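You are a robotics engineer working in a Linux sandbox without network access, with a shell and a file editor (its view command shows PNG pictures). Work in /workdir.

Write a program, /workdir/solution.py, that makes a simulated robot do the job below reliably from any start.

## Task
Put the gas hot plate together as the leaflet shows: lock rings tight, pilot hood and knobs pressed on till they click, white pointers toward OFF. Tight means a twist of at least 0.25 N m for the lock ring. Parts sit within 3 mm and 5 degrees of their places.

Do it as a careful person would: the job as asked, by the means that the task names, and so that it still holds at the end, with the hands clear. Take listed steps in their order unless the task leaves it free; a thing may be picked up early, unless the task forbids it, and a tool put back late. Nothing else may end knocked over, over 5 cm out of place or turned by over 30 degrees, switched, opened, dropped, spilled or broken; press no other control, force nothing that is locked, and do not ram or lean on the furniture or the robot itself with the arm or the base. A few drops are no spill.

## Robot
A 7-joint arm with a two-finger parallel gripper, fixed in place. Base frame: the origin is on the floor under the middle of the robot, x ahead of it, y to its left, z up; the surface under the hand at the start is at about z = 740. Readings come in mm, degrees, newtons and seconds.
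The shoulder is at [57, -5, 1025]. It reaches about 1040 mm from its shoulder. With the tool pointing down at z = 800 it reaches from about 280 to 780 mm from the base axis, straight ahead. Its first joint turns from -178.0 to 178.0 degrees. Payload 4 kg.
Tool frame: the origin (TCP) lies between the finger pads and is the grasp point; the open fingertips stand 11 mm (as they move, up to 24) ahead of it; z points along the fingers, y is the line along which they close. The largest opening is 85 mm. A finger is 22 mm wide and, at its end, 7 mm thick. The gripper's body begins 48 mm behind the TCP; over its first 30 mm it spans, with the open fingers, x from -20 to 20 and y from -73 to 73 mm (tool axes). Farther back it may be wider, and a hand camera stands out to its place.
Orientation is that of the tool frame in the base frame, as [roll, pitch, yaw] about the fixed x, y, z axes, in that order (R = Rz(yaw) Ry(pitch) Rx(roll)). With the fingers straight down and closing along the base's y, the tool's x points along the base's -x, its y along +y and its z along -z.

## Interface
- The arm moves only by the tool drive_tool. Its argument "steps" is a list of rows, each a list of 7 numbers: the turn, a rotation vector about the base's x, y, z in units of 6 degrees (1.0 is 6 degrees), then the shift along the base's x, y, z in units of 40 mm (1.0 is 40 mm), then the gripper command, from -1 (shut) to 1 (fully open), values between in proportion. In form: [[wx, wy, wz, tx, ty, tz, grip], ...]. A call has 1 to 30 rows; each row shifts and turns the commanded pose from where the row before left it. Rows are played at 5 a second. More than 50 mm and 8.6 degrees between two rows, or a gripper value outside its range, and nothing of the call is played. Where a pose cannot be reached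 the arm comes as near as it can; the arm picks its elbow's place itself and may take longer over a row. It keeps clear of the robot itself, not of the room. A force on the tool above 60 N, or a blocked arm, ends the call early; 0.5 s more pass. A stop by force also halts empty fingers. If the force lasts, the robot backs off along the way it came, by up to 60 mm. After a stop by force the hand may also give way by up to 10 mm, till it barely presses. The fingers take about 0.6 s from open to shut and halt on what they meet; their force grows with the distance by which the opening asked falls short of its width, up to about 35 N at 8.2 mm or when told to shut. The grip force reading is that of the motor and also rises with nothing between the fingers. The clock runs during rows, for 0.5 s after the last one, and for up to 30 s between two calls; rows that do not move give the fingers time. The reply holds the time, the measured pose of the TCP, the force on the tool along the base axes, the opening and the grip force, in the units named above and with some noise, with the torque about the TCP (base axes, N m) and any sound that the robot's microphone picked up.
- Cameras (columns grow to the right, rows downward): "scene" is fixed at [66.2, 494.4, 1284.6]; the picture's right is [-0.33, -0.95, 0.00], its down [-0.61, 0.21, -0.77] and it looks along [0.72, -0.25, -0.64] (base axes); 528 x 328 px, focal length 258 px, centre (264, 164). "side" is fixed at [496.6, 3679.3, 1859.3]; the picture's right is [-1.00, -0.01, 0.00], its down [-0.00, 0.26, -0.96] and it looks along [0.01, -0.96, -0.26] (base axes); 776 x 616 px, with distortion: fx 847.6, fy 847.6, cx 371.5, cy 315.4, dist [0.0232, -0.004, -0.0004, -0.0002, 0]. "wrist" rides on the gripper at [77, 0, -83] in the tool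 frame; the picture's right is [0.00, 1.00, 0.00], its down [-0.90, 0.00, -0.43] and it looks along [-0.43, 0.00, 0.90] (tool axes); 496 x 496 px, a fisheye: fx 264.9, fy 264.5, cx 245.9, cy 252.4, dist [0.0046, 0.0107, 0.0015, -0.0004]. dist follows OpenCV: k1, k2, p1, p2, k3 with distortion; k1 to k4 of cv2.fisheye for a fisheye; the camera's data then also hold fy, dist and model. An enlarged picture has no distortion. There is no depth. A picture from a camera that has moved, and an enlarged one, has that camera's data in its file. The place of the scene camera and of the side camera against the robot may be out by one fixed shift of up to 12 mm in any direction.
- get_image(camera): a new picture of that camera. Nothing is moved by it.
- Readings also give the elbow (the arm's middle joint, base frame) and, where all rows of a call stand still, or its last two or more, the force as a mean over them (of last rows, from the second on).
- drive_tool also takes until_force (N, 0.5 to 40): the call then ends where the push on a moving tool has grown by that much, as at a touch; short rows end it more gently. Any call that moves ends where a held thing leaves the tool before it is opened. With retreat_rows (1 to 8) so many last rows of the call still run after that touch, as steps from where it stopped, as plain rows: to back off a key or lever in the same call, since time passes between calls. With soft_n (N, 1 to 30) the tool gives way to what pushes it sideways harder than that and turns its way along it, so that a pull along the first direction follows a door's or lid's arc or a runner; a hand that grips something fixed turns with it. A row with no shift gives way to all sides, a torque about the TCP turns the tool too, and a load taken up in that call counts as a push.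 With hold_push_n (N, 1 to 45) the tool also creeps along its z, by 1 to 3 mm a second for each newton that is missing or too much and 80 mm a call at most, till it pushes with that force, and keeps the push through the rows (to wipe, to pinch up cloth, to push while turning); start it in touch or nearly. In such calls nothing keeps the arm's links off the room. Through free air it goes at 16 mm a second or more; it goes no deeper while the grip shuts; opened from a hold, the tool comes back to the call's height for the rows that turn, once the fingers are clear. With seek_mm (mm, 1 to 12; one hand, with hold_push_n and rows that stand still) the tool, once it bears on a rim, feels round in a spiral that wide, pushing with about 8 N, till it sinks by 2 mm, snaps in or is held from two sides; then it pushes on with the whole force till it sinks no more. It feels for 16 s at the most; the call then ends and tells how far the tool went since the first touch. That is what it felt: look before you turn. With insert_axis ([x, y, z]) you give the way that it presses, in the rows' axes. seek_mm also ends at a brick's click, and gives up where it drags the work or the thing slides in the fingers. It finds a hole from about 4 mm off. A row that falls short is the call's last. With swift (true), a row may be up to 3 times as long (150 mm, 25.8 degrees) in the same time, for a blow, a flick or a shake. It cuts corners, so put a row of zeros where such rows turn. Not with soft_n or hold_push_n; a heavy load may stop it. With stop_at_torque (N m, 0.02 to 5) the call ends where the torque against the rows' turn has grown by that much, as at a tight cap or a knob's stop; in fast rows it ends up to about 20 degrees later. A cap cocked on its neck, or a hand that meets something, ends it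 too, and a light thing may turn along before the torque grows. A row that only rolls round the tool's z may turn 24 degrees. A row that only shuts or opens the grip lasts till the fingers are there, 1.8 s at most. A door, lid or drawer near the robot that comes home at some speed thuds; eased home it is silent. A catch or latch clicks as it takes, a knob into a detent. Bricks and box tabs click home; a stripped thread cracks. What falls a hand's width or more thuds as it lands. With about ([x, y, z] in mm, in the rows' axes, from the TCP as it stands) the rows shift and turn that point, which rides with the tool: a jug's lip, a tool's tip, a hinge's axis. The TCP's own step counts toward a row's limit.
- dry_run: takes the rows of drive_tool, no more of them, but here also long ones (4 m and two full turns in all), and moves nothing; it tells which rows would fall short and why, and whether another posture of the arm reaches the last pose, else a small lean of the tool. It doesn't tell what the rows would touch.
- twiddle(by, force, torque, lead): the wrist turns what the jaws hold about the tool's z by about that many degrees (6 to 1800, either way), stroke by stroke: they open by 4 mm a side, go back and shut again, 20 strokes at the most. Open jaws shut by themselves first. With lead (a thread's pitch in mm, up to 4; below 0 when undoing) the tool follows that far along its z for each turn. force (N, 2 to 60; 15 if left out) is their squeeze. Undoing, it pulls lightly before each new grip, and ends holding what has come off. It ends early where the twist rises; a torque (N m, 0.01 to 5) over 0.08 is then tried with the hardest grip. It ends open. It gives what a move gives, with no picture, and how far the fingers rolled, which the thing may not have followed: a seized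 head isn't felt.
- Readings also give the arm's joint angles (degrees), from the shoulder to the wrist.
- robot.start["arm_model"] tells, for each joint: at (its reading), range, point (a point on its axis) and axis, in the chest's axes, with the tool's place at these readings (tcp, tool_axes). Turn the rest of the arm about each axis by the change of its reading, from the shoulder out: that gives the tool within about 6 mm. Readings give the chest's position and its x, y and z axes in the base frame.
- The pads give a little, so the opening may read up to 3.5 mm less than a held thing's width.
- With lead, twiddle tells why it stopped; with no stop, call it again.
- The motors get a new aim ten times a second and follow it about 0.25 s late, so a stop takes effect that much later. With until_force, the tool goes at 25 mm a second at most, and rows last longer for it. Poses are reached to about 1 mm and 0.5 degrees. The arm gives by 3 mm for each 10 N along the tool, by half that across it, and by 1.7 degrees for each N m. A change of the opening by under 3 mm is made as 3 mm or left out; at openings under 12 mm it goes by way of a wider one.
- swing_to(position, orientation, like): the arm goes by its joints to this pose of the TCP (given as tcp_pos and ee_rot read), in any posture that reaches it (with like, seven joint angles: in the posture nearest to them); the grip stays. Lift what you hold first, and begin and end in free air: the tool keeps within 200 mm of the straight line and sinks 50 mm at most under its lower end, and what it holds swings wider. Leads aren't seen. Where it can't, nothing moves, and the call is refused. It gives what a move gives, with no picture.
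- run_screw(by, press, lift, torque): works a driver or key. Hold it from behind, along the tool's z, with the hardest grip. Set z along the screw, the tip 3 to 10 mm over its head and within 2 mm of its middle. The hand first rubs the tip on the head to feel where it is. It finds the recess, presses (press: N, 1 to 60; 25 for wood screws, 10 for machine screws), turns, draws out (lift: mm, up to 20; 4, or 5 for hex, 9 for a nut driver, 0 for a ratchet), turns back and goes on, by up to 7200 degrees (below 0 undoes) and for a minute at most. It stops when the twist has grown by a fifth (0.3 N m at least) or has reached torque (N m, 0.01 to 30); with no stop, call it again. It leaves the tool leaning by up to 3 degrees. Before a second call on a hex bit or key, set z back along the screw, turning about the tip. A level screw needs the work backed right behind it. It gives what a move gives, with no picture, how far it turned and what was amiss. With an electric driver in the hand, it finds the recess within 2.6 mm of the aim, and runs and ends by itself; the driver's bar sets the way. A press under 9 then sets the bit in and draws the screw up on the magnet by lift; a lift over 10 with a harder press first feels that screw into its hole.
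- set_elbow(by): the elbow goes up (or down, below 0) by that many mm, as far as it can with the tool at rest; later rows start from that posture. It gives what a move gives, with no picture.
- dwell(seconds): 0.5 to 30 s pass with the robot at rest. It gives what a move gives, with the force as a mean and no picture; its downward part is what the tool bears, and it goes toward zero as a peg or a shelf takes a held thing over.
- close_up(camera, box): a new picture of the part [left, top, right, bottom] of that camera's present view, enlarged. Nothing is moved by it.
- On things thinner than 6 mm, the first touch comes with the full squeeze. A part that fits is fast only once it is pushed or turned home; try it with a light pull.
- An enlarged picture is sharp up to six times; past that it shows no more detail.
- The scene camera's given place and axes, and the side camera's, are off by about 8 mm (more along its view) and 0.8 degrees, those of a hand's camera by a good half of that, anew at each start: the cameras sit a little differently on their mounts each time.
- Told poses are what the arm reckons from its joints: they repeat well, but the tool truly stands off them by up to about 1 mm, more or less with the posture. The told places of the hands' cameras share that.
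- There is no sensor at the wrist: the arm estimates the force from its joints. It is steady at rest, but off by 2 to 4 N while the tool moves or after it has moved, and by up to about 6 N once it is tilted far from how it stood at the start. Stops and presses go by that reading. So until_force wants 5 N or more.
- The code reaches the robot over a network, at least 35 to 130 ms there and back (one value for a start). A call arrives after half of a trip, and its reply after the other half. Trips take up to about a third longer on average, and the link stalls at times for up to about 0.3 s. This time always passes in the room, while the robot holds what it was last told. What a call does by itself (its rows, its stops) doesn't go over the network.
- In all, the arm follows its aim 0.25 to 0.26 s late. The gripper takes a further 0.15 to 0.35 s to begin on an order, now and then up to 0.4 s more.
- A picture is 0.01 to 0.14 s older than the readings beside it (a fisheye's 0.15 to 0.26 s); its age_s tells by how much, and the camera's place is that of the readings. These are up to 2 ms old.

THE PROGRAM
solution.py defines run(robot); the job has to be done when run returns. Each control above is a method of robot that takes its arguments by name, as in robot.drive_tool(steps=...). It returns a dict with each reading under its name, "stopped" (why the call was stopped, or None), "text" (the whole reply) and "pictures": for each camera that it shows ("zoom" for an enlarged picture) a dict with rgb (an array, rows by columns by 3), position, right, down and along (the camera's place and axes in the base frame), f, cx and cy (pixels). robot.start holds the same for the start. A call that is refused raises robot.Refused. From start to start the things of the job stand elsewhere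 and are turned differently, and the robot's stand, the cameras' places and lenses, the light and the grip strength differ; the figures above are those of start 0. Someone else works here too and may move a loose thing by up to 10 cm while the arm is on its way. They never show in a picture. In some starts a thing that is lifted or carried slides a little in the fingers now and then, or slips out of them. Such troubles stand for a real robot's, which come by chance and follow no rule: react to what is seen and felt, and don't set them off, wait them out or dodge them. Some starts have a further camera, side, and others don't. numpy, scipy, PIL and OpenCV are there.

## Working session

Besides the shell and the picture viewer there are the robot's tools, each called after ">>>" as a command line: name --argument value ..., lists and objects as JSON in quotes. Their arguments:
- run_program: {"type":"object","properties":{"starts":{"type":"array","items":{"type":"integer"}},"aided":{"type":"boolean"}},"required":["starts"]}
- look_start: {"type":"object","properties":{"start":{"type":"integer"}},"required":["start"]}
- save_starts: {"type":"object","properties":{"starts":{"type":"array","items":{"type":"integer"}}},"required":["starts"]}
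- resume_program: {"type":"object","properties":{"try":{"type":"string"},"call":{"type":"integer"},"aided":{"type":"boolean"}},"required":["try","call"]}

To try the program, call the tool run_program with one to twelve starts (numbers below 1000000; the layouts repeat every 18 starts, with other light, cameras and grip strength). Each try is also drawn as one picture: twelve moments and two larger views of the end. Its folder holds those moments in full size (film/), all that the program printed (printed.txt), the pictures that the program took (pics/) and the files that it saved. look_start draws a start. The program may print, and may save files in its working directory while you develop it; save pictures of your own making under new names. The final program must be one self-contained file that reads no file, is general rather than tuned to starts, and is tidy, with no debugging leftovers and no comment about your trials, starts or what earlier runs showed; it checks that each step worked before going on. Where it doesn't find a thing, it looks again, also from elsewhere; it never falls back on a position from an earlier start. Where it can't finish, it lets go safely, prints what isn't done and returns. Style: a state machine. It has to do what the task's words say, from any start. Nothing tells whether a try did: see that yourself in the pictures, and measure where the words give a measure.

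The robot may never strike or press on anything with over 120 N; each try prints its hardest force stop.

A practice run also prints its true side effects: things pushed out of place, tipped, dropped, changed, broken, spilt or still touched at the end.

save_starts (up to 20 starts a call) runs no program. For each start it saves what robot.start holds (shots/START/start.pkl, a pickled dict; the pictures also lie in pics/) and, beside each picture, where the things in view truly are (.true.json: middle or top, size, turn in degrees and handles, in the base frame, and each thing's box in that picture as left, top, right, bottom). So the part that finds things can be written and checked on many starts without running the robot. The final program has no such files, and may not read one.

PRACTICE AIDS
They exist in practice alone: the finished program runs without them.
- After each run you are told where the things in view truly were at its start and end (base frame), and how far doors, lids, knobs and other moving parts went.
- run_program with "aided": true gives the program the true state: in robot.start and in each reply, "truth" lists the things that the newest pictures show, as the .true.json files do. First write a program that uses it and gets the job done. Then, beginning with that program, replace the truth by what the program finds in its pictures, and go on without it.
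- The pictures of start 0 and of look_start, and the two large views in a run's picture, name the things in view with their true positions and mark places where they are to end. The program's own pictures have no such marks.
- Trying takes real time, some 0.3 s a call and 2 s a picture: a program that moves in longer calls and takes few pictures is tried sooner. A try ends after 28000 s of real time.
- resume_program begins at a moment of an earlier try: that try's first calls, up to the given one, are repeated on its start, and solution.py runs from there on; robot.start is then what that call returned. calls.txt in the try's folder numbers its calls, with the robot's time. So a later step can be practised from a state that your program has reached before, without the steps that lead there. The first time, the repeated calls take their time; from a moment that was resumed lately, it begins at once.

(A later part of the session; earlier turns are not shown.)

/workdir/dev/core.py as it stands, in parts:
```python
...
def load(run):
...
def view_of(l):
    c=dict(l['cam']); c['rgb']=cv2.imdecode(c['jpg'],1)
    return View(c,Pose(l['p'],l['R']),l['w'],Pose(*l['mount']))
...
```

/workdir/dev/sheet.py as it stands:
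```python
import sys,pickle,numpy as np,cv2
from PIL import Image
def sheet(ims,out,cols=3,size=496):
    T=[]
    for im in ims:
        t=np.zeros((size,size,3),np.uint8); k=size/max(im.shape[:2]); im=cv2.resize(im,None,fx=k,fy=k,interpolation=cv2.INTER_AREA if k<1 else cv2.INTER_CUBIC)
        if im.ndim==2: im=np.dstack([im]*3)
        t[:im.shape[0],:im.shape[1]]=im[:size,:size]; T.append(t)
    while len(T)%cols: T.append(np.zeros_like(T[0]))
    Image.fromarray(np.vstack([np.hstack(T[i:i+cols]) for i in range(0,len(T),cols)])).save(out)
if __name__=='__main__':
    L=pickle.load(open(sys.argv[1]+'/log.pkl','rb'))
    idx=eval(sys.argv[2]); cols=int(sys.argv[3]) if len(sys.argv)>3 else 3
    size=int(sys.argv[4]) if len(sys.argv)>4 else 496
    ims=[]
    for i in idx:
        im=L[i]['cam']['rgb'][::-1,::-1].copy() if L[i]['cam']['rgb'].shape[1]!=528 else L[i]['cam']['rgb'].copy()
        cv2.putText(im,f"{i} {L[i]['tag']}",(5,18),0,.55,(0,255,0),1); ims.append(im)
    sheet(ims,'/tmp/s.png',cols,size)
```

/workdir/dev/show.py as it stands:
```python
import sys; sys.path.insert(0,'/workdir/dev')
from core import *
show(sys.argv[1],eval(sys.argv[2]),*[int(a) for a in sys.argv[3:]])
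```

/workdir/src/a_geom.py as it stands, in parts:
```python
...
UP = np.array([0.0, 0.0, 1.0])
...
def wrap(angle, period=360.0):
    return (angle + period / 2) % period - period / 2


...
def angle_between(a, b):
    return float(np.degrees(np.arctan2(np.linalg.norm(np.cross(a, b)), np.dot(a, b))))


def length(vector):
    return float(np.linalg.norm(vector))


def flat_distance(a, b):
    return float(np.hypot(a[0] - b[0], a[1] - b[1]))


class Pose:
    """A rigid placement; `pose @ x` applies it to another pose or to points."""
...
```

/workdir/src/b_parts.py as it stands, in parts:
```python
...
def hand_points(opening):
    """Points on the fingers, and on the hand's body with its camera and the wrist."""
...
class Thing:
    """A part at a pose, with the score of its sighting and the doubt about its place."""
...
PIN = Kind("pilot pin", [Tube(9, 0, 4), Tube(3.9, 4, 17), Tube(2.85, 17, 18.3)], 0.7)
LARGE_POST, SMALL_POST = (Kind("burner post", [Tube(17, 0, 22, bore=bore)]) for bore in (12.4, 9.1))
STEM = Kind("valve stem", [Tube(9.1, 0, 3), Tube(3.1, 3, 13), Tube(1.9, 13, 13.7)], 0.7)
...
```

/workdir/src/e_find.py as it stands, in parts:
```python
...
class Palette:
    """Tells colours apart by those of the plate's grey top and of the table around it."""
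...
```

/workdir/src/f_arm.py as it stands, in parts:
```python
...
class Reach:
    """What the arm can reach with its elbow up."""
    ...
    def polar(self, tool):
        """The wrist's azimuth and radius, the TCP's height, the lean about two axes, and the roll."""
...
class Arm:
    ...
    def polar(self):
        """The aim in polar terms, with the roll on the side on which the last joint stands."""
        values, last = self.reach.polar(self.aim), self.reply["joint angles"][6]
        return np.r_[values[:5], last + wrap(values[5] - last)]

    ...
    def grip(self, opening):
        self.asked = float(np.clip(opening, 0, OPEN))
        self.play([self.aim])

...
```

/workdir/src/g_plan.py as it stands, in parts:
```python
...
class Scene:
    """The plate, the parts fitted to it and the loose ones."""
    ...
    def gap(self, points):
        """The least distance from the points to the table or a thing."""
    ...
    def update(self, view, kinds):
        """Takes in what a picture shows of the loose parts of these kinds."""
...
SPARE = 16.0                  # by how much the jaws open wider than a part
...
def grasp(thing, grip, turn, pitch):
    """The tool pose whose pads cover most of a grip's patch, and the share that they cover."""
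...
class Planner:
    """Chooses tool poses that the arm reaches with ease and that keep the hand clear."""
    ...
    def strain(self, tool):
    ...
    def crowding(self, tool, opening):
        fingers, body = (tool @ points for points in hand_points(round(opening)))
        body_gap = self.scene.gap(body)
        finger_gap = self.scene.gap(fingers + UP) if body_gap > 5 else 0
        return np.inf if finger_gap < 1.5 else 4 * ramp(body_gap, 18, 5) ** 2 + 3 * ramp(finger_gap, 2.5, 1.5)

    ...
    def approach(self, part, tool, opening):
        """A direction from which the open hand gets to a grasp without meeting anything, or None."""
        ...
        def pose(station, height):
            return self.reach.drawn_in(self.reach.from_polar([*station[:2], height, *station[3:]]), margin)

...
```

>>> run_program --starts '[19,20,27]' --aided true

```text
start 19: the program ran to its end; ended at 2197 s after 881 calls; force stops 0; side effects: none; picture: runs/018_start19/film.png
truly, at the start (base frame, mm): gas hot plate middle [602.0, -4.0, 786.0], turned -90.0 degrees; drip bowl middle [398.0, 301.0, 748.0], turned 89.0 degrees; large burner head middle [419.0, -180.0, 752.0], turned -96.0 degrees; large burner cap middle [519.0, 257.0, 747.0], turned -52.0 degrees; pan grate middle [673.0, 319.0, 771.0], turned 23.0 degrees; drip bowl middle [481.0, -289.0, 748.0], turned -91.0 degrees; small burner head middle [429.0, 417.0, 752.0], turned 1.0 degrees; small burner cap middle [419.0, -8.0, 747.0], turned -147.0 degrees; pan grate middle [677.0, -329.0, 771.0], turned -165.0 degrees; lock ring middle [475.0, 488.0, 746.0], turned 114.0 degrees; gas knob middle [573.0, 472.0, 753.0], turned -64.0 degrees; lock ring middle [430.0, -440.0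, 746.0], turned -44.0 degrees; gas knob middle [624.0, -491.0, 753.0], turned -151.0 degrees; pilot hood middle [400.0, -71.0, 749.0], turned 96.0 degrees
truly, at the end (base frame, mm): gas hot plate middle [602.0, -4.0, 786.0], turned -90.0 degrees; drip bowl middle [620.0, -95.0, 818.0], turned 34.0 degrees; large burner head middle [621.0, 89.0, 832.0], turned 3.0 degrees; large burner cap middle [484.0, 308.0, 747.0], turned 107.0 degrees; pan grate middle [673.0, 319.0, 771.0], turned 23.0 degrees; drip bowl middle [621.0, 88.0, 818.0], turned -49.0 degrees; small burner head middle [621.0, -96.0, 832.0], turned 96.0 degrees; small burner cap middle [416.0, 32.0, 747.0], turned 154.0 degrees; pan grate middle [677.0, -329.0, 771.0], turned -165.0 degrees; lock ring middle [621.0, 88.0, 819.0], turned 74.0 degrees; gas knob middle [573.0, 472.0, 753.0], turned -64.0 degrees; lock ring middle [620.0, -96.0, 819.0], turned -54.0 degrees; gas knob middle [624.0, -491.0, 753.0], turned -151.0 degrees; pilot hood middle [460.0, -124.0, 751.0], turned 109.0 degrees
SEAT: the part has slipped from the fingers
PICK: the part has slipped from the fingers
LOCATE: the pilot hood lies where the hand cannot take it
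LOCATE: the pilot hood lies where the hand cannot take it
LOCATE: the pilot hood lies where the hand cannot take it
LOCATE: the pilot hood lies where the hand cannot take it
LOCATE: the pilot hood lies where the hand cannot take it
LOCATE: the pilot hood lies where the hand cannot take it
SEAT: the part has slipped from the fingers
SEAT: the part has slipped from the fingers
SEAT: the part has slipped from the fingers
SEAT: the part has slipped from the fingers
SEAT: the part has slipped from the fingers
SEAT: the part has slipped from the fingers
SEAT: the part has slipped from the fingers
LOCATE: the large burner cap lies where the hand cannot take it
LOCATE: the large burner cap lies where the hand cannot take it
LOCATE: the large burner cap lies where the hand cannot take it
LOCATE: the large burner cap lies where the hand cannot take it
LOCATE: the large burner cap lies where the hand cannot take it
LOCATE: the large burner cap lies where the hand cannot take it
LOCATE: the large burner cap lies where the hand cannot take it
LOCATE: the large burner cap lies where the hand cannot take it
LOCATE: the large burner cap lies where the hand cannot take it
SEAT: the part has slipped from the fingers
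LOCATE: the small burner cap lies where the hand cannot take it
LOCATE: the small burner cap lies where the hand cannot take it
LOCATE: the small burner cap lies where the hand cannot take it
LOCATE: the small burner cap lies where the hand cannot take it
LOCATE: the small burner cap lies where the hand cannot take it
LOCATE: the small burner cap lies where the hand cannot take it
LOCATE: the small burner cap lies where the hand cannot take it
LOCATE: the small burner cap lies where the hand cannot take it
LOCATE: the small burner cap lies where the hand cannot take it
LOCATE: the small burner cap lies where the hand cannot take it
Not done: small burner cap, pan grate, pan grate, gas knob, gas knob

start 20: the program ran to its end; ended at 2666 s after 1489 calls; force stops 0; side effects: none; picture: runs/018_start20/film.png
truly, at the start (base frame, mm): gas hot plate middle [720.0, -11.0, 786.0], turned -93.0 degrees; drip bowl middle [523.0, 297.0, 748.0], turned -84.0 degrees; large burner head middle [490.0, -99.0, 752.0], turned -18.0 degrees; large burner cap middle [478.0, 46.0, 747.0], turned -149.0 degrees; pan grate middle [761.0, 294.0, 771.0], turned 27.0 degrees; drip bowl middle [507.0, -325.0, 748.0], turned -92.0 degrees; small burner head middle [522.0, 183.0, 752.0], turned 91.0 degrees; small burner cap middle [630.0, -250.0, 747.0], turned -120.0 degrees; pan grate middle [802.0, -321.0, 771.0], turned 2.0 degrees; lock ring middle [604.0, 429.0, 746.0], turned 61.0 degrees; gas knob middle [820.0, 439.0, 753.0], turned 121.0 degrees; lock ring middle [556.0, -488.0, 746.0], turned 171.0 degrees; gas knob middle [498.0, -179.0, 753.0], turned -61.0 degrees; pilot hood middle [559.0, 58.0, 749.0], turned -115.0 degrees
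truly, at the end (base frame, mm): gas hot plate middle [720.0, -11.0, 786.0], turned -93.0 degrees; drip bowl middle [744.0, 80.0, 818.0], turned -113.0 degrees; large burner head middle [743.0, 80.0, 832.0], turned 15.0 degrees; large burner cap middle [744.0, 80.0, 844.0], turned -116.0 degrees; pan grate middle [761.0, 294.0, 771.0], turned 27.0 degrees; drip bowl middle [664.0, -255.0, 759.0], turned -81.0 degrees; small burner head middle [733.0, -104.0, 832.0], turned 172.0 degrees; small burner cap middle [632.0, -253.0, 749.0], turned -118.0 degrees; pan grate middle [802.0, -321.0, 771.0], turned 2.0 degrees; lock ring middle [743.0, 80.0, 819.0], turned -19.0 degrees; gas knob middle [820.0, 439.0, 753.0], turned 121.0 degrees; lock ring middle [733.0, -104.0, 816.0], turned 172.0 degrees; gas knob middle [498.0, -179.0, 753.0], turned -61.0 degrees; pilot hood middle [738.0, -12.0, 825.0], turned -163.0 degrees
SEAT: the part has slipped from the fingers
SEAT: the part has slipped from the fingers
SEAT: the part has slipped from the fingers
SEAT: the part has slipped from the fingers
SEAT: the part has slipped from the fingers
PICK: the lock ring is not where it was
TIGHTEN: the ring did not come tight
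TIGHTEN: the ring did not come tight
TIGHTEN: the ring did not come tight
SEAT: the part has slipped from the fingers
SEAT: the arm fell short
SET_ASIDE: the arm fell short
SEAT: the part has slipped from the fingers
PICK: the small burner cap is not where it was
Not done: pan grate, pan grate, gas knob, gas knob

start 27: the program ran to its end; ended at 2374 s after 1599 calls; force stops 0; side effects: none; picture: runs/018_start27/film.png
truly, at the start (base frame, mm): gas hot plate middle [715.0, 115.0, 786.0], turned -96.0 degrees; drip bowl middle [652.0, 457.0, 748.0], turned -84.0 degrees; large burner head middle [490.0, -323.0, 752.0], turned 132.0 degrees; large burner cap middle [505.0, 158.0, 747.0], turned 41.0 degrees; pan grate middle [863.0, 490.0, 771.0], turned 82.0 degrees; drip bowl middle [539.0, -156.0, 748.0], turned -89.0 degrees; small burner head middle [500.0, 282.0, 752.0], turned -146.0 degrees; small burner cap middle [509.0, 28.0, 747.0], turned 95.0 degrees; pan grate middle [794.0, -265.0, 771.0], turned -176.0 degrees; lock ring middle [542.0, 510.0, 746.0], turned 81.0 degrees; gas knob middle [553.0, 609.0, 753.0], turned -5.0 degrees; lock ring middle [671.0, -397.0, 746.0], turned -170.0 degrees; gas knob middle [632.0, -311.0, 753.0], turned -104.0 degrees; pilot hood middle [713.0, -111.0, 749.0], turned -2.0 degrees
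truly, at the end (base frame, mm): gas hot plate middle [715.0, 115.0, 786.0], turned -96.0 degrees; drip bowl middle [743.0, 205.0, 818.0], turned -142.0 degrees; large burner head middle [744.0, 204.0, 834.0], turned -66.0 degrees; large burner cap middle [744.0, 203.0, 846.0], turned -31.0 degrees; pan grate middle [863.0, 490.0, 771.0], turned 82.0 degrees; drip bowl middle [723.0, 21.0, 818.0], turned -63.0 degrees; small burner head middle [723.0, 22.0, 832.0], turned 177.0 degrees; small burner cap middle [519.0, -25.0, 747.0], turned -78.0 degrees; pan grate middle [794.0, -265.0, 771.0], turned -176.0 degrees; lock ring middle [715.0, 241.0, 829.0], turned 62.0 degrees; gas knob middle [553.0, 609.0, 753.0], turned -5.0 degrees; lock ring middle [743.0, 204.0, 827.0], turned -156.0 degrees; gas knob middle [632.0, -311.0, 753.0], turned -104.0 degrees; pilot hood middle [733.0, 113.0, 825.0], turned 24.0 degrees
SEAT: the part has slipped from the fingers
SEAT: the part has slipped from the fingers
SEAT: the part has slipped from the fingers
PICK: the drip bowl is not where it was
SEAT: the part has slipped from the fingers
SEAT: the arm fell short
SET_ASIDE: the arm fell short
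SEAT: the part has slipped from the fingers
SEAT: the part has slipped from the fingers
SEAT: the part has slipped from the fingers
LOCATE: the large burner cap lies where the hand cannot take it
SEAT: the large burner cap does not go onto its place
SEAT: the large burner cap does not go onto its place
SEAT: the part has slipped from the fingers
LOCATE: the small burner cap lies where the hand cannot take it
LOCATE: the small burner cap lies where the hand cannot take it
LOCATE: the small burner cap lies where the hand cannot take it
LOCATE: the small burner cap lies where the hand cannot take it
LOCATE: the small burner cap lies where the hand cannot take it
LOCATE: the small burner cap lies where the hand cannot take it
LOCATE: the small burner cap lies where the hand cannot take it
Not done: small burner cap, pan grate, pan grate, gas knob, gas knob
```

```bash
cd /workdir; python3 dev/dsumm.py 018 330; for s in 19 20 27; do echo $s; grep -A3 "^CHECK" runs/018_start$s/out.txt | grep -E "^CHECK|pic" | grep -A1 CHECK | grep pic | awk '{printf "%s:%s ", $3,$4}'; echo; done
```

```text
== 018_start19 ['FINISH small burner cap #878 t=2159.1']
   HOOD [p26 s0.62 t90/None fNone e99] A90:6 !rt_has_slipped_from_fingers SEEK [p33 s0.32 t0/None fNone e99] [p36 s0.65 t0/None fNone e99] [p38 s1.00 t0/None fNone e99] A0:0 [p44 s0.83 t0/None fNone e99] !s_where_hand_cannot_take_it [p47 s0.63 t0/None fNone e99] !s_where_hand_cannot_take_it [p50 s0.85 t0/None fNone e99] !s_where_ha -> GIVEUP pilot hood
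   BOWL [p69 s0.71 t0/None fNone e99] FIT0:0 -> CHECK drip bowl
   BOWL [p96 s0.74 t0/None fNone e99] FIT0:0 -> CHECK drip bowl
   RING [p112 s0.81 t31/None fNone e99] FIT0:2 -> CHECK lock ring
   RING [p129 s0.79 t0/None fNone e99] FIT0:0 -> CHECK lock ring
   HEAD [p145 s0.95 t0/None fNone e99] FIT0:0 -> CHECK large burner head
   HEAD [p161 s0.71 t180/None fNone e99] A90:12 [p167 s0.72 t90/None fNone e99] FIT0:16 -> CHECK small burner head
   CAP [p183 s1.00 t180/None fNone e99] !s_where_hand_cannot_take_it [p186 s1.00 t180/None fNone e99] !s_where_hand_cannot_take_it [p189 s1.04 t180/None fNone e99] !s_where_hand_cannot_take_it [p192 s1.03 t180/None fNone e99] !s_where_hand_cannot_take_it [p195 s0.99 t180/None fNone e99] !s_where_hand_cannot_take_it [p198 s0.96 t180 -> GIVEUP large burner cap
   CAP [p217 s0.88 t180/None fNone e99] !s_where_hand_cannot_take_it [p220 s0.96 t180/None fNone e99] !s_where_hand_cannot_take_it [p223 s0.72 t180/None fNone e99] !s_where_hand_cannot_take_it [p226 s0.80 t180/None fNone e99] !s_where_hand_cannot_take_it [p229 s0.96 t180/None fNone e99] !s_where_hand_cannot_take_it [p232 s0.82 t180 -> TIMEOUT
== 018_start20 ['FINISH pan grate #1488 t=2660.0']
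   HOOD [p31 s0.82 t0/None fNone e99] FIT0:0 -> CHECK pilot hood
   BOWL [p47 s0.83 t0/None fNone e99] FIT0:0 -> CHECK drip bowl
   BOWL [p64 s0.16 t0/None fNone e99] SURVEY SURVEY -> GIVEUP drip bowl
   RING [p144 s0.84 t32/None fNone e99] FIT0:3 -> CHECK lock ring
   RING [p161 s0.94 t180/None fNone e99] FIT0:0 !ck_ring_is_not_where_it_was [p166 s0.14 t180/None fNone e99] [p169 s0.96 t180/None fNone e99] FIT0:0 !ring_did_not_come_tight !ring_did_not_come_tight !ring_did_not_come_tight SURVEY SURVEY SURVEY -> GIVEUP lock ring
   HEAD [p288 s0.17 t7/None fNone e99] [p291 s0.79 t7/None fNone e99] FIT0:0 -> CHECK large burner head
   HEAD !arm_fell_short !arm_fell_short [p305 s0.78 t90/None fNone e99] FIT0:15 -> CHECK small burner head
   CAP [p321 s0.97 t0/None fNone e99] FIT0:0 -> CHECK large burner cap
   GIVEUP small burner cap
   TIMEOUT
== 018_start27 ['FINISH small burner cap #1596 t=2348.8']
   HOOD [p33 s0.83 t90/None fNone e99] FIT0:15 -> CHECK pilot hood
   BOWL [p49 s0.73 t0/None fNone e99] FIT0:0 -> CHECK drip bowl
   BOWL [p66 s0.47 t66/None fNone e99] FIT0:7 !ip_bowl_is_not_where_it_was [p71 s0.60 t0/None fNone e99] FIT0:0 -> CHECK drip bowl
   RING [p87 s0.39 t7/None fNone e99] [p90 s0.98 t0/None fNone e99] FIT0:1 !arm_fell_short !arm_fell_short [p97 s0.30 t7/None fNone e99] SURVEY SURVEY -> GIVEUP lock ring
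   GIVEUP lock ring
   HEAD [p282 s0.85 t35/None fNone e99] FIT0:3 -> CHECK large burner head
   HEAD [p300 s0.84 t42/None fNone e99] FIT0:7 -> CHECK small burner head
   CAP [p316 s0.51 t155/None fNone e99] !s_where_hand_cannot_take_it [p319 s0.51 t155/None fNone e99] FIT0:3 !does_not_go_onto_its_place [p329 s0.51 t155/None fNone e99] A70:14 [p335 s0.80 t0/None fNone e99] FIT0:1 !does_not_go_onto_its_place [p345 s1.00 t0/None fNone e99] FIT0:1 -> CHECK large burner cap
   CAP [p363 s0.80 t180/None fNone e99] !s_where_hand_cannot_take_it [p366 s0.83 t180/None fNone e99] !s_where_hand_cannot_take_it [p369 s0.87 t180/None fNone e99] !s_where_hand_cannot_take_it [p372 s0.86 t180/None fNone e99] !s_where_hand_cannot_take_it [p375 s0.87 t180/None fNone e99] !s_where_hand_cannot_take_it [p378 s0.88 t180 -> TIMEOUT
19
bowl:s0.90 bowl:s0.91 ring:s0.83 ring:s0.77 head:s0.96 head:s0.95 
20
hood:s0.70 bowl:s0.87 ring:s0.83 head:s0.95 head:s0.93 cap:s0.71 
27
hood:s0.82 bowl:s0.80 bowl:s0.85 head:s0.40 head:s0.83 cap:s0.56 
```

```bash
cd /workdir; sed -i 's/s(-?\[\\d.\]+).\* tilt/s(-?[\\d.]+).*? tilt/' dev/dsumm.py; python3 dev/dsumm.py 018 250 | grep -v "^   \(BOWL\|HEAD\|HOOD\|RING\|CAP\) \[[^]]*\] FIT0:[0-9]* -> CHECK"; sed -n '/DROPPED pilot/,/pic 44/p' runs/018_start19/out.txt | cut -c1-190
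```

```text
== 018_start19 ['FINISH small burner cap #878 t=2159.1']
   HOOD [p26 s0.62 t89/90 f738 e1] A90:6 !rt_has_slipped_from_fingers SEEK [p33 s0.32 t88/0 f740 e359] [p36 s0.65 t1/0 f740 e2] [p38 s1.00 t0/0 f740 e2] A0:0 [p44 s0.83 t0/0 f740 e1] !s_where_hand_cannot_take_it [p47 s0.63 t1/0 f740 e2] !s_where_hand_ca -> GIVEUP pilot hood
   HEAD [p161 s0.71 t178/180 f740 e1] A90:12 [p167 s0.72 t90/90 f732 e1] FIT0:16 -> CHECK small burner head
   CAP [p183 s1.00 t179/180 f740 e1] !s_where_hand_cannot_take_it [p186 s1.00 t179/180 f740 e1] !s_where_hand_cannot_take_it [p189 s1.04 t180/180 f740 e1] !s_where_hand_cannot_take_it [p192 s1.03 t180/180 f740 e1] !s_where_hand_cannot_take_it [p195 s0.9 -> GIVEUP large burner cap
   CAP [p217 s0.88 t177/180 f740 e2] !s_where_hand_cannot_take_it [p220 s0.96 t178/180 f740 e2] !s_where_hand_cannot_take_it [p223 s0.72 t175/180 f740 e2] !s_where_hand_cannot_take_it [p226 s0.80 t176/180 f740 e2] !s_where_hand_cannot_take_it [p229 s0.9 -> TIMEOUT
== 018_start20 ['FINISH pan grate #1488 t=2660.0']
   BOWL [p64 s0.16 t88/0 f810 e45] SURVEY SURVEY -> GIVEUP drip bowl
   RING [p161 s0.94 t0/180 f740 e1] FIT0:0 !ck_ring_is_not_where_it_was [p166 s0.14 t74/180 f740 e35] [p169 s0.96 t0/180 f740 e1] FIT0:0 !ring_did_not_come_tight !ring_did_not_come_tight !ring_did_not_come_tight SURVEY SURVEY SURVEY -> GIVEUP lock ring
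   HEAD [p288 s0.17 t167/7 f813 e164] [p291 s0.79 t6/7 f813 e1] FIT0:0 -> CHECK large burner head
   HEAD !arm_fell_short !arm_fell_short [p305 s0.78 t90/90 f738 e1] FIT0:15 -> CHECK small burner head
   GIVEUP small burner cap
   TIMEOUT
== 018_start27 ['FINISH small burner cap #1596 t=2348.8']
   BOWL [p66 s0.47 t66/66 f723 e3] FIT0:7 !ip_bowl_is_not_where_it_was [p71 s0.60 t0/0 f740 e1] FIT0:0 -> CHECK drip bowl
   RING [p87 s0.39 t15/7 f826 e4] [p90 s0.98 t0/0 f740 e1] FIT0:1 !arm_fell_short !arm_fell_short [p97 s0.30 t6/7 f826 e4] SURVEY SURVEY -> GIVEUP lock ring
   GIVEUP lock ring
   CAP [p316 s0.51 t155/155 f807 e2] !s_where_hand_cannot_take_it [p319 s0.51 t26/155 f807 e5] FIT0:3 !does_not_go_onto_its_place [p329 s0.51 t156/155 f812 e1] A70:14 [p335 s0.80 t1/0 f740 e1] FIT0:1 !does_not_go_onto_its_place [p345 s1.00 t1/0 f740 e1] -> CHECK large burner cap
   CAP [p363 s0.80 t177/180 f740 e1] !s_where_hand_cannot_take_it [p366 s0.83 t178/180 f740 e1] !s_where_hand_cannot_take_it [p369 s0.87 t180/180 f740 e1] !s_where_hand_cannot_take_it [p372 s0.86 t180/180 f740 e1] !s_where_hand_cannot_take_it [p375 s0.8 -> TIMEOUT
   DROPPED pilot hood at [408.6 -75.8 830.1] row 5 of 20
   TROUBLE the part has slipped from the fingers | #74 drive_tool 1  120.2 [408.6, -75.8, 830.1] [-171.9, 4.1, -62.0] F [-2.0, 0.4, -0.9] T [-0.28, -0.19, -0.21] w 0.0 25.2
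RECOVER pilot hood #74 t=120.2
SEEK pilot hood #75 t=121.3
   suspects [(array([ 465., -118.,  751.]), 2.08), (array([812.,   2., 751.]), 0.38), (array([547.,  83., 821.]), 0.19), (array([514.,  81., 821.]), 0.13)] [([465.0, -120.0, 749.0], 90)]
LOCATE pilot hood #82 t=132.3
   pic 26 TUMBLED s0.62 d [-2.3  0.5 -1.1] turn [ 119.6  -19.6 -122.3] tilt 89.2 err [-1.4  1.3  1.2] true yaw 86.0 tilt 90 foot 738.0
   plan SET_ASIDE90  6.6 w18 (6,-18,17) (4,-20,11)
PICK pilot hood #89 t=142.1
   pic 27 hood s0.78 d [ 0.6 -0.4 -0. ] turn [-1.1  0.1  0.1] tilt 89.2 err [-0.8  0.9  1.2] true yaw 86.0 tilt 90 foot 738.0
   pic 28 hood s0.48 d [ 0.3 -0.  -0. ] turn [-0.   0.  -0.4] tilt 89.2 err [-0.5  0.9  1.2] true yaw 86.0 tilt 90 foot 738.0
      #99 drive_tool [457.3, -119.0, 813.8] F [-0.5, -0.1, -0.7] w 0.0 stopped in row 6: the held thing left the tool
   TROUBLE the part has slipped from the fingers | #99 drive_tool 6  164.6 [457.3, -119.0, 813.8] [179.0, -18.8, -3.4] F [-0.5, -0.1, -0.7] T [-0.05, -0.04, -0.23] w 0.0 24.7 stopped in row 
RECOVER pilot hood #99 t=164.6
SEEK pilot hood #100 t=165.7
   suspects [(array([811.,  -3., 751.]), 0.33), (array([ 465., -119.,  750.]), 0.3), (array([726., 112., 751.]), 0.18), (array([547.,  83., 821.]), 0.15)] [([460.0, -124.0, 751.0], 0)]
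LOCATE pilot hood #107 t=175.3
   pic 33 TUMBLED s0.32 d [ 8.  10.9 -3.2] turn [ 124.6    0.9 -128.2] tilt 88.3 err [359.2 131.8  -2.9] true yaw 109.0 tilt 0 foot 740.0
LOCATE pilot hood #115 t=186.1
   pic 36 TUMBLED s0.65 d [ 1.8 -1.4  1.3] turn [  0.3   1.1 139.1] tilt 0.9 err [-0.9  0.3  1.7] true yaw 109.0 tilt 0 foot 740.0
LOCATE pilot hood #122 t=202.3
   pic 38 examine s1.00 d [ 0.3 -1.2 -0.1] turn [-0. -0.  0.] tilt 0.0 err [-0.3  1.6  0.3] true yaw -96.0 tilt 0 foot 740.0
   plan SET_ASIDE0  0.3 w56 (-0,-0,11) (-0,0,-0)
PICK pilot hood #127 t=236.8
   pic 39 head s0.92 d [-0.3 -0.4  0.1] turn [ 0.  0. -0.] tilt 0.0 err [-0.7  1.2  0.4] true yaw -96.0 tilt 0 foot 740.0
   pic 40 head s0.97 d [ 0.1 -0.5  0. ] turn [ 0. -0. -0.] tilt 0.0 err [-0.6  0.8  0.4] true yaw -96.0 tilt 0 foot 740.0
   pic 41 hold s0.97 d [-0.1 -0.3  0.4] turn [-0.4  0.4 -0. ] tilt 0.3 err [-0.7  1.1  0.3] true yaw -96.0 tilt 0 foot 785.0
SET_ASIDE pilot hood #139 t=251.3
   feel True left [0.07 0.05 4.3 ] F [-2.0, 2.4, 2.7] above seat 0.3
LOCATE pilot hood #144 t=262.4
   pic 44 TUMBLED s0.83 d [ 0.1  0.4 -0.8] turn [  -0.1   -1.1 -120.4] tilt 0.0 err [-0.9  0.7  0.8] true yaw 109.0 tilt 0 foot 740.0
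```

```bash
cd /workdir; cat >> dev/core.py <<'E'
KA={**KN,**{x.name:x for x in(PIN,STEM,LARGE_POST)}}
def scene_of(L,i):
    st=L[i]['st']; reach=Reach(pickle.load(open('/workdir/shots/0/start.pkl','rb')))
    pal=Palette.__new__(Palette); pal.__dict__.update(st['pal'])
    sc=Scene(Pose(*st['plate']),pal,reach.shoulder)
    sc.fitted=[Thing(KA[a],Pose(p,R)) for a,p,R,_ in st['fitted']]
    sc.loose=[Thing(KA[a],Pose(p,R),s,0 if s==1 else 3) for a,p,R,s in st['loose']]
    for l in L[:i+1]:
        for a,p,R,s in (l['st'] or {}).get('loose',[]):
            if s>.8 and s!=1 and all(flat_distance(p,q)>40 for q in sc.spots): sc.spots.append(p+KA[a].middle)
    return sc,reach
def desc(reach,tool): p=reach.polar(tool); return f'({p[3]:.0f},{p[4]:.0f},{p[5]:.0f})'
E
cat > /tmp/k.py <<'E'
import sys; sys.path.insert(0,'/workdir/dev')
from core import *
L=load('018_start19')
for i in (45,184):
    sc,reach=scene_of(L,i); n,p,R,_=L[i]['st']['part']
    print(i,n,p,Pose(p,R).tilt,[(t.kind.name[-8:],np.round(t.middle),round(t.score,2)) for t in sc.loose if flat_distance(t.middle,p)<120])
E
python3 /tmp/k.py; grep -B3 -A12 "fell short" runs/018_start20/out.txt | cut -c1-210 | head -24; sed -n '/pic 169/,/GIVEUP/p' runs/018_start20/out.txt | cut -c1-200 | head -32; python3 dev/show.py 018_start20 "[59,60,61,62,63,64]" 6 280; cp /tmp/s.png /tmp/s1.png; python3 dev/show.py 018_start27 "[82,83,84,85,86,87]" 6 280; python3 -c "
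import cv2,numpy as np; cv2.imwrite('/tmp/s.png',np.vstack([cv2.imread('/tmp/s1.png'),cv2.imread('/tmp/s.png')]))"
```

```text
45 pilot hood [ 459.14 -123.33  740.85] 3.0714404331455814e-08 [('lot hood', array([ 459., -123.,  752.]), 1.0)]
184 large burner cap [483.32 307.51 755.49] 178.9986094877069 [('rner cap', array([483., 308., 748.]), 1.0)]
   pic 302 hold s0.90 d [-0.4 -0.5  1.4] turn [1.1 0.7 0. ] tilt 1.2 err [ 0.2 -0.6 -0.1] true yaw 92.0 tilt 1 foot 784.0
SEAT small burner head #1030 t=2042.2
   DROPPED small burner head at [610.2  27.2 864.7] row 9 of 19
   TROUBLE the arm fell short | #1033 dwell   2048.0 [610.2, 27.7, 864.8] [178.5, -1.2, 4.0] F [1.1, -3.6, 9.5] T [-0.01, 0.01, 0.15] w 15.1 35.9
RECOVER small burner head #1033 t=2048.0
SET_ASIDE small burner head #1033 t=2048.0
   TROUBLE the arm fell short | #1035 dwell   2052.2 [520.6, 186.2, 809.0] [179.4, 0.3, 15.0] F [0.9, -2.2, -2.1] T [0.43, 0.11, 0.02] w 12.0 36.3
RECOVER small burner head #1035 t=2052.2
   feel True left [  0.1  -0.4 240.1] F [0.4, -2.1, 0.2] above seat 27.1
LOCATE small burner head #1038 t=2057.1
   pic 305 TUMBLED s0.78 d [ -4.    4.2 -18.9] turn [ 56.8  75.1 -57.8] tilt 89.6 err [ 0.3  0.2 -0.7] true yaw 15.0 tilt 90 foot 738.0
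   plan FIT0  15.5 w42 (29,7,-77) (11,-59,11)
PICK small burner head #1046 t=2065.1
   pic 306 head s0.81 d [-0.4  0.7  0.1] turn [-0.  -0.  -0.6] tilt 89.6 err [-0.2  1.  -0.6] true yaw 15.0 tilt 90 foot 738.0
   pic 307 head s0.51 d [-0.9  0.5  0.1] turn [-0.  -0.   0.1] tilt 89.6 err [-1.1  1.5 -0.5] true yaw 15.0 tilt 90 foot 738.0
   pic 308 hold s0.90 d [-0.5 -0.7  1.9] turn [0.4 0.2 0.2] tilt 90.1 err [-0.2  0.1  0.4] true yaw 15.0 tilt 90 foot 783.0
SEAT small burner head #1057 t=2084.3
   pic 309 hold s0.91 d [ 0.  -0.   0.1] turn [-0.1 -0.3 -0.1] tilt 0.3 err [-0.2 -0.3 -0. ] true yaw 171.0 tilt 1 foot 857.0
   pic 309 post s0.29 d [0.3 0.1 0. ] turn [ 0.  0. -0.] tilt 0.0 
   pic 169 TUMBLED s0.96 d [-0.1  0.   0.4] turn [-0.  0. -0.] tilt 0.0 err [0.4 0.4 0.6] true yaw 115.0 tilt 180 foot 740.0
   plan FIT0  0.4 w48 (-0,-0,6) (0,-0,6)
PICK lock ring #580 t=952.3
   pic 170 ring s0.92 d [-0.1 -0.3 -0.1] turn [-0. -0.  0.] tilt 0.0 err [0.3 0.1 0.5] true yaw 115.0 tilt 180 foot 740.0
   pic 171 ring s0.96 d [-0.2 -0.   0. ] turn [ 0.  0. -0.] tilt 0.0 err [0.1 0.1 0.5] true yaw 115.0 tilt 180 foot 740.0
   pic 172 hold s0.97 d [-1.  -0.   0.2] turn [-0.3  0.2  0. ] tilt 0.2 err [-0.5 -0.1  0.7] true yaw 115.0 tilt 180 foot 784.0
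SEAT lock ring #591 t=968.3
   pic 173 hold s1.00 d [-0.  -0.  -0.1] turn [-0.  0.  0.] tilt 0.2 err [-0.4 -0.2 -0.1] true yaw 142.0 tilt 180 foot 857.0
   pic 173 post s0.65 d [-1.2 -0.3 -0. ] turn [-0.  0.  0.] tilt 0.0 
   feel False left [ 0.53 -0.36  0.23] F [2.9, -0.5, 0.9] above seat -2.8
TIGHTEN lock ring #599 t=982.5
   feel False left [ 0.48  0.09 -1.35] F [1.7, -1.0, -0.6] 
      #604 twiddle [732.9, -104.1, 835.9] F [1.9, -0.5, -2.4] w 71.3 fingers rolled: 720.0 strokes: 6
      #605 twiddle [732.4, -104.0, 839.0] F [1.8, -1.7, -0.5] w 71.3 fingers rolled: 720.0 strokes: 6
      #606 twiddle [735.4, -104.4, 845.9] F [1.5, -2.0, 0.2] w 34.1 fingers rolled: 350.0 strokes: 3 stopped: the grip shut on nothing
   TROUBLE the ring did not come tight | #606 twiddle  {'by': 720, 'force': 15, 'torque': 0.45, 'lead': 1.5} 1146.5 [735.4, -104.4, 845.9] [-179.1, 0.3, 0.7] F [1.5, -2.0, 0.2] T [0.37, 0.15, 0.27] w 
RECOVER lock ring #606 t=1146.5
TIGHTEN lock ring #609 t=1150.5
   feel False left [-0.03  0.33 -0.45] F [1.2, -1.1, -0.2] 
      #617 twiddle [733.1, -103.9, 837.9] F [1.9, -2.2, -0.8] w 69.6 fingers rolled: 720.0 strokes: 6
      #618 twiddle [733.4, -103.7, 839.1] F [1.4, -1.4, -1.5] w 69.6 fingers rolled: 720.0 strokes: 6
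      #619 twiddle [734.6, -104.1, 845.6] F [1.7, -1.4, -1.0] w 34.1 fingers rolled: 350.0 strokes: 3 stopped: the grip shut on nothing
   TROUBLE the ring did not come tight | #619 twiddle  {'by': 720, 'force': 15, 'torque': 0.32, 'lead': 1.5} 1316.2 [734.6, -104.1, 845.6] [-179.5, 0.7, 0.9] F [1.7, -1.4, -1.0] T [0.39, 0.04, 0.21] w
RECOVER lock ring #619 t=1316.2
TIGHTEN lock ring #622 t=1320.1
   feel False left [-0.82  0.69 -0.35] F [2.2, -2.4, 0.1] 
      #627 twiddle [732.4, -104.9, 836.3] F [1.5, -1.7, -0.9] w 70.8 fingers rolled: 720.0 strokes: 6
      #628 twiddle [732.6, -104.1, 839.4] F [1.7, -1.7, -1.6] w 70.8 fingers rolled: 720.0 strokes: 6
      #629 twiddle [733.9, -100.9, 845.2] F [2.3, -1.3, -0.6] w 39.6 fingers rolled: 350.0 strokes: 3 stopped: the grip shut on nothing
   TROUBLE the ring did not come tight | #629 twiddle  {'by': 720, 'force': 15, 'torque': 0.32, 'lead': 1.5} 1484.4 [733.9, -100.9, 845.2] [179.7, 0.4, 2.1] F [2.3, -1.3, -0.6] T [0.27, 0.34, 0.26] w 
RECOVER lock ring #629 t=1484.4
SURVEY lock ring #632 t=1488.3
```

View /tmp/s.png

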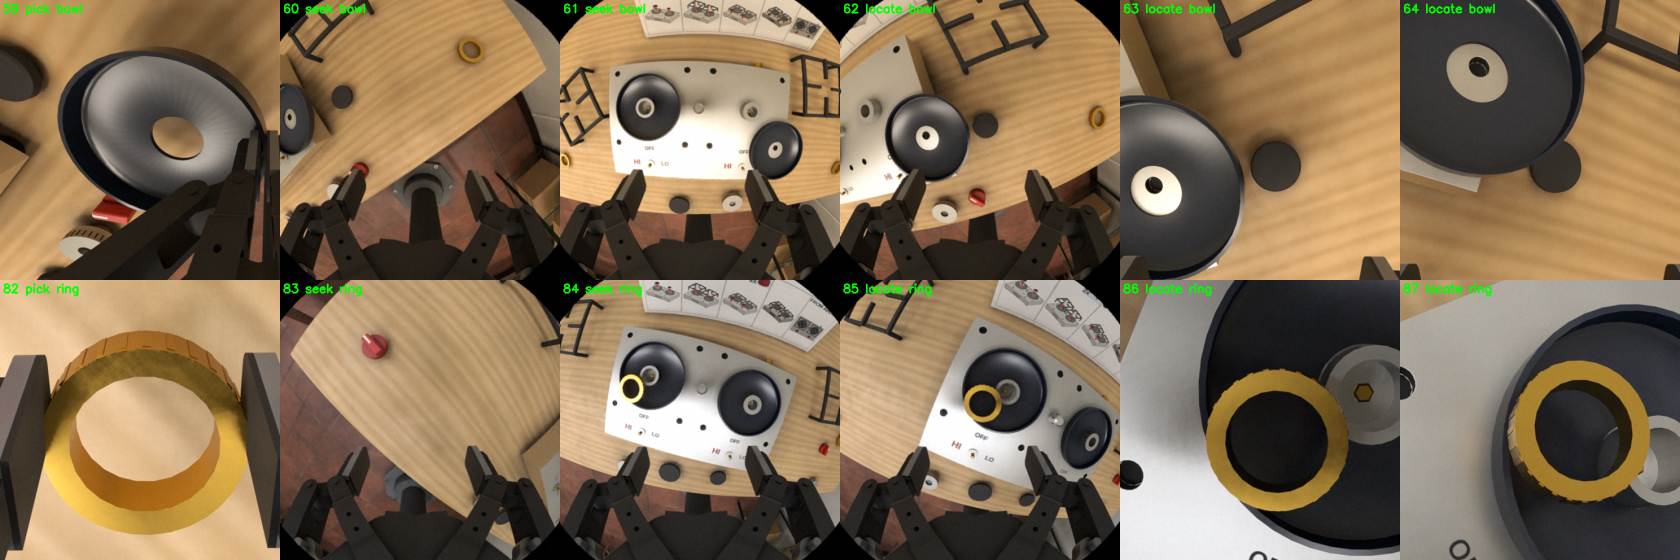

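```bash
cd /workdir; cat > /tmp/k.py <<'E'
import sys; sys.path.insert(0,'/workdir/dev')
from core import *
L=load('018_start19')
for i,pitches in ((45,(0,10,20,30,40,-20)),(184,(30,40,45,50,55,60,65,-45,-55))):
    sc,reach=scene_of(L,i); n,p,R,_=L[i]['st']['part']; part=[t for t in sc.loose if t.kind.name==n and length(t.pose.p-p)<1][0]; sc.loose.remove(part)
    P=Planner(sc,reach); grip=part.kind.grips[0]; op=grip.width+SPARE
    for pitch in pitches:
        pitch=pitch if i==45 else wrap(180-pitch)
        out=[]
        for turn in grip.turns:
            tool,c=grasp(part,grip,turn,pitch); f,b=(tool@x for x in hand_points(round(op)))
            out.append((round(P.strain(tool)+P.crowding(tool,op),1),turn,round(c,2),round(P.strain(tool),1),round(sc.gap(f+UP),1),round(sc.gap(b),1),P.approach(part,tool,op) is not None))
        out.sort(key=lambda o:(o[0],-o[5])); print(i,pitch,[tuple(float(x) for x in o) for o in out[:2]])
E
python3 /tmp/k.py; python3 - <<'E'
import sys; sys.path.insert(0,'/workdir/dev')
from core import *
ims=[]
for run,idx in (('018_start20',(167,170,171,172)),('018_start19',(113,130,131,132))):
    L=load(run)
    for i in idx:
        l=L[i]; v=view_of(l); t=min([t for t in l['truth'] if t['name']=='lock ring'],key=lambda t:angle_between(t['centre']-v.camera.p,v.camera.R[:,2]))
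        im=np.clip(v.rgb,0,255).astype(np.uint8).copy(); cv2.putText(im,str(t['tilt']),(5,30),0,1,(0,255,0),2); ims.append(im)
sheet(ims,'/tmp/s.png',4,400)
E
```

```text
45 0 [(inf, 165.0, 0.77, 4.4, 4.4, -2.1, 0.0), (inf, 345.0, 0.77, 0.0, 4.4, -2.1, 0.0)]
45 10 [(inf, 345.0, 0.75, 0.3, 1.3, -1.4, 0.0), (inf, 165.0, 0.75, inf, 4.1, -5.4, 0.0)]
45 20 [(inf, 345.0, 0.75, 1.1, -0.6, 2.9, 0.0), (inf, 330.0, 0.75, 1.0, -3.5, -2.0, 0.0)]
45 30 [(inf, 345.0, 0.76, inf, 1.2, 10.8, 1.0), (inf, 330.0, 0.76, inf, -1.7, 5.7, 0.0)]
45 40 [(inf, 345.0, 0.74, inf, 2.3, 17.7, 1.0), (inf, 330.0, 0.74, inf, -0.6, 12.5, 0.0)]
45 -20 [(inf, 165.0, 0.75, 4.8, -0.6, 2.9, 0.0), (inf, 150.0, 0.75, inf, -3.5, -2.0, 0.0)]
184 150.0 [(inf, 255.0, 0.0, 4.8, -15.3, 10.4, 0.0), (inf, 270.0, 0.0, 4.1, -15.4, 10.3, 0.0)]
184 140.0 [(inf, 255.0, 0.0, 6.7, -15.2, 1.1, 0.0), (inf, 270.0, 0.0, 6.3, -15.3, 1.0, 0.0)]
184 135.0 [(inf, 255.0, 0.0, 8.0, -14.9, -9.7, 0.0), (inf, 270.0, 0.0, 7.7, -15.0, -9.7, 0.0)]
184 130.0 [(inf, 255.0, 0.0, 9.5, -14.4, -20.3, 0.0), (inf, 270.0, 0.0, 9.3, -14.5, -20.3, 0.0)]
184 125.0 [(inf, 255.0, 0.0, 11.1, -13.8, -30.7, 0.0), (inf, 270.0, 0.0, 11.2, -13.9, -30.8, 0.0)]
184 120.0 [(inf, 255.0, 0.0, 13.0, -13.1, -40.9, 0.0), (inf, 270.0, 0.0, 13.2, -13.2, -41.0, 0.0)]
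184 115.0 [(inf, 255.0, 0.0, 15.1, -12.2, -50.7, 0.0), (inf, 270.0, 0.0, 15.4, -12.3, -50.8, 0.0)]
184 -135.0 [(inf, 75.0, 0.0, 6.2, -14.9, 3.7, 0.0), (inf, 90.0, 0.0, 7.0, -15.0, 3.6, 0.0)]
184 -125.0 [(inf, 75.0, 0.0, 9.6, -13.8, -0.7, 0.0), (inf, 90.0, 0.0, 10.6, -13.9, -0.9, 0.0)]
```

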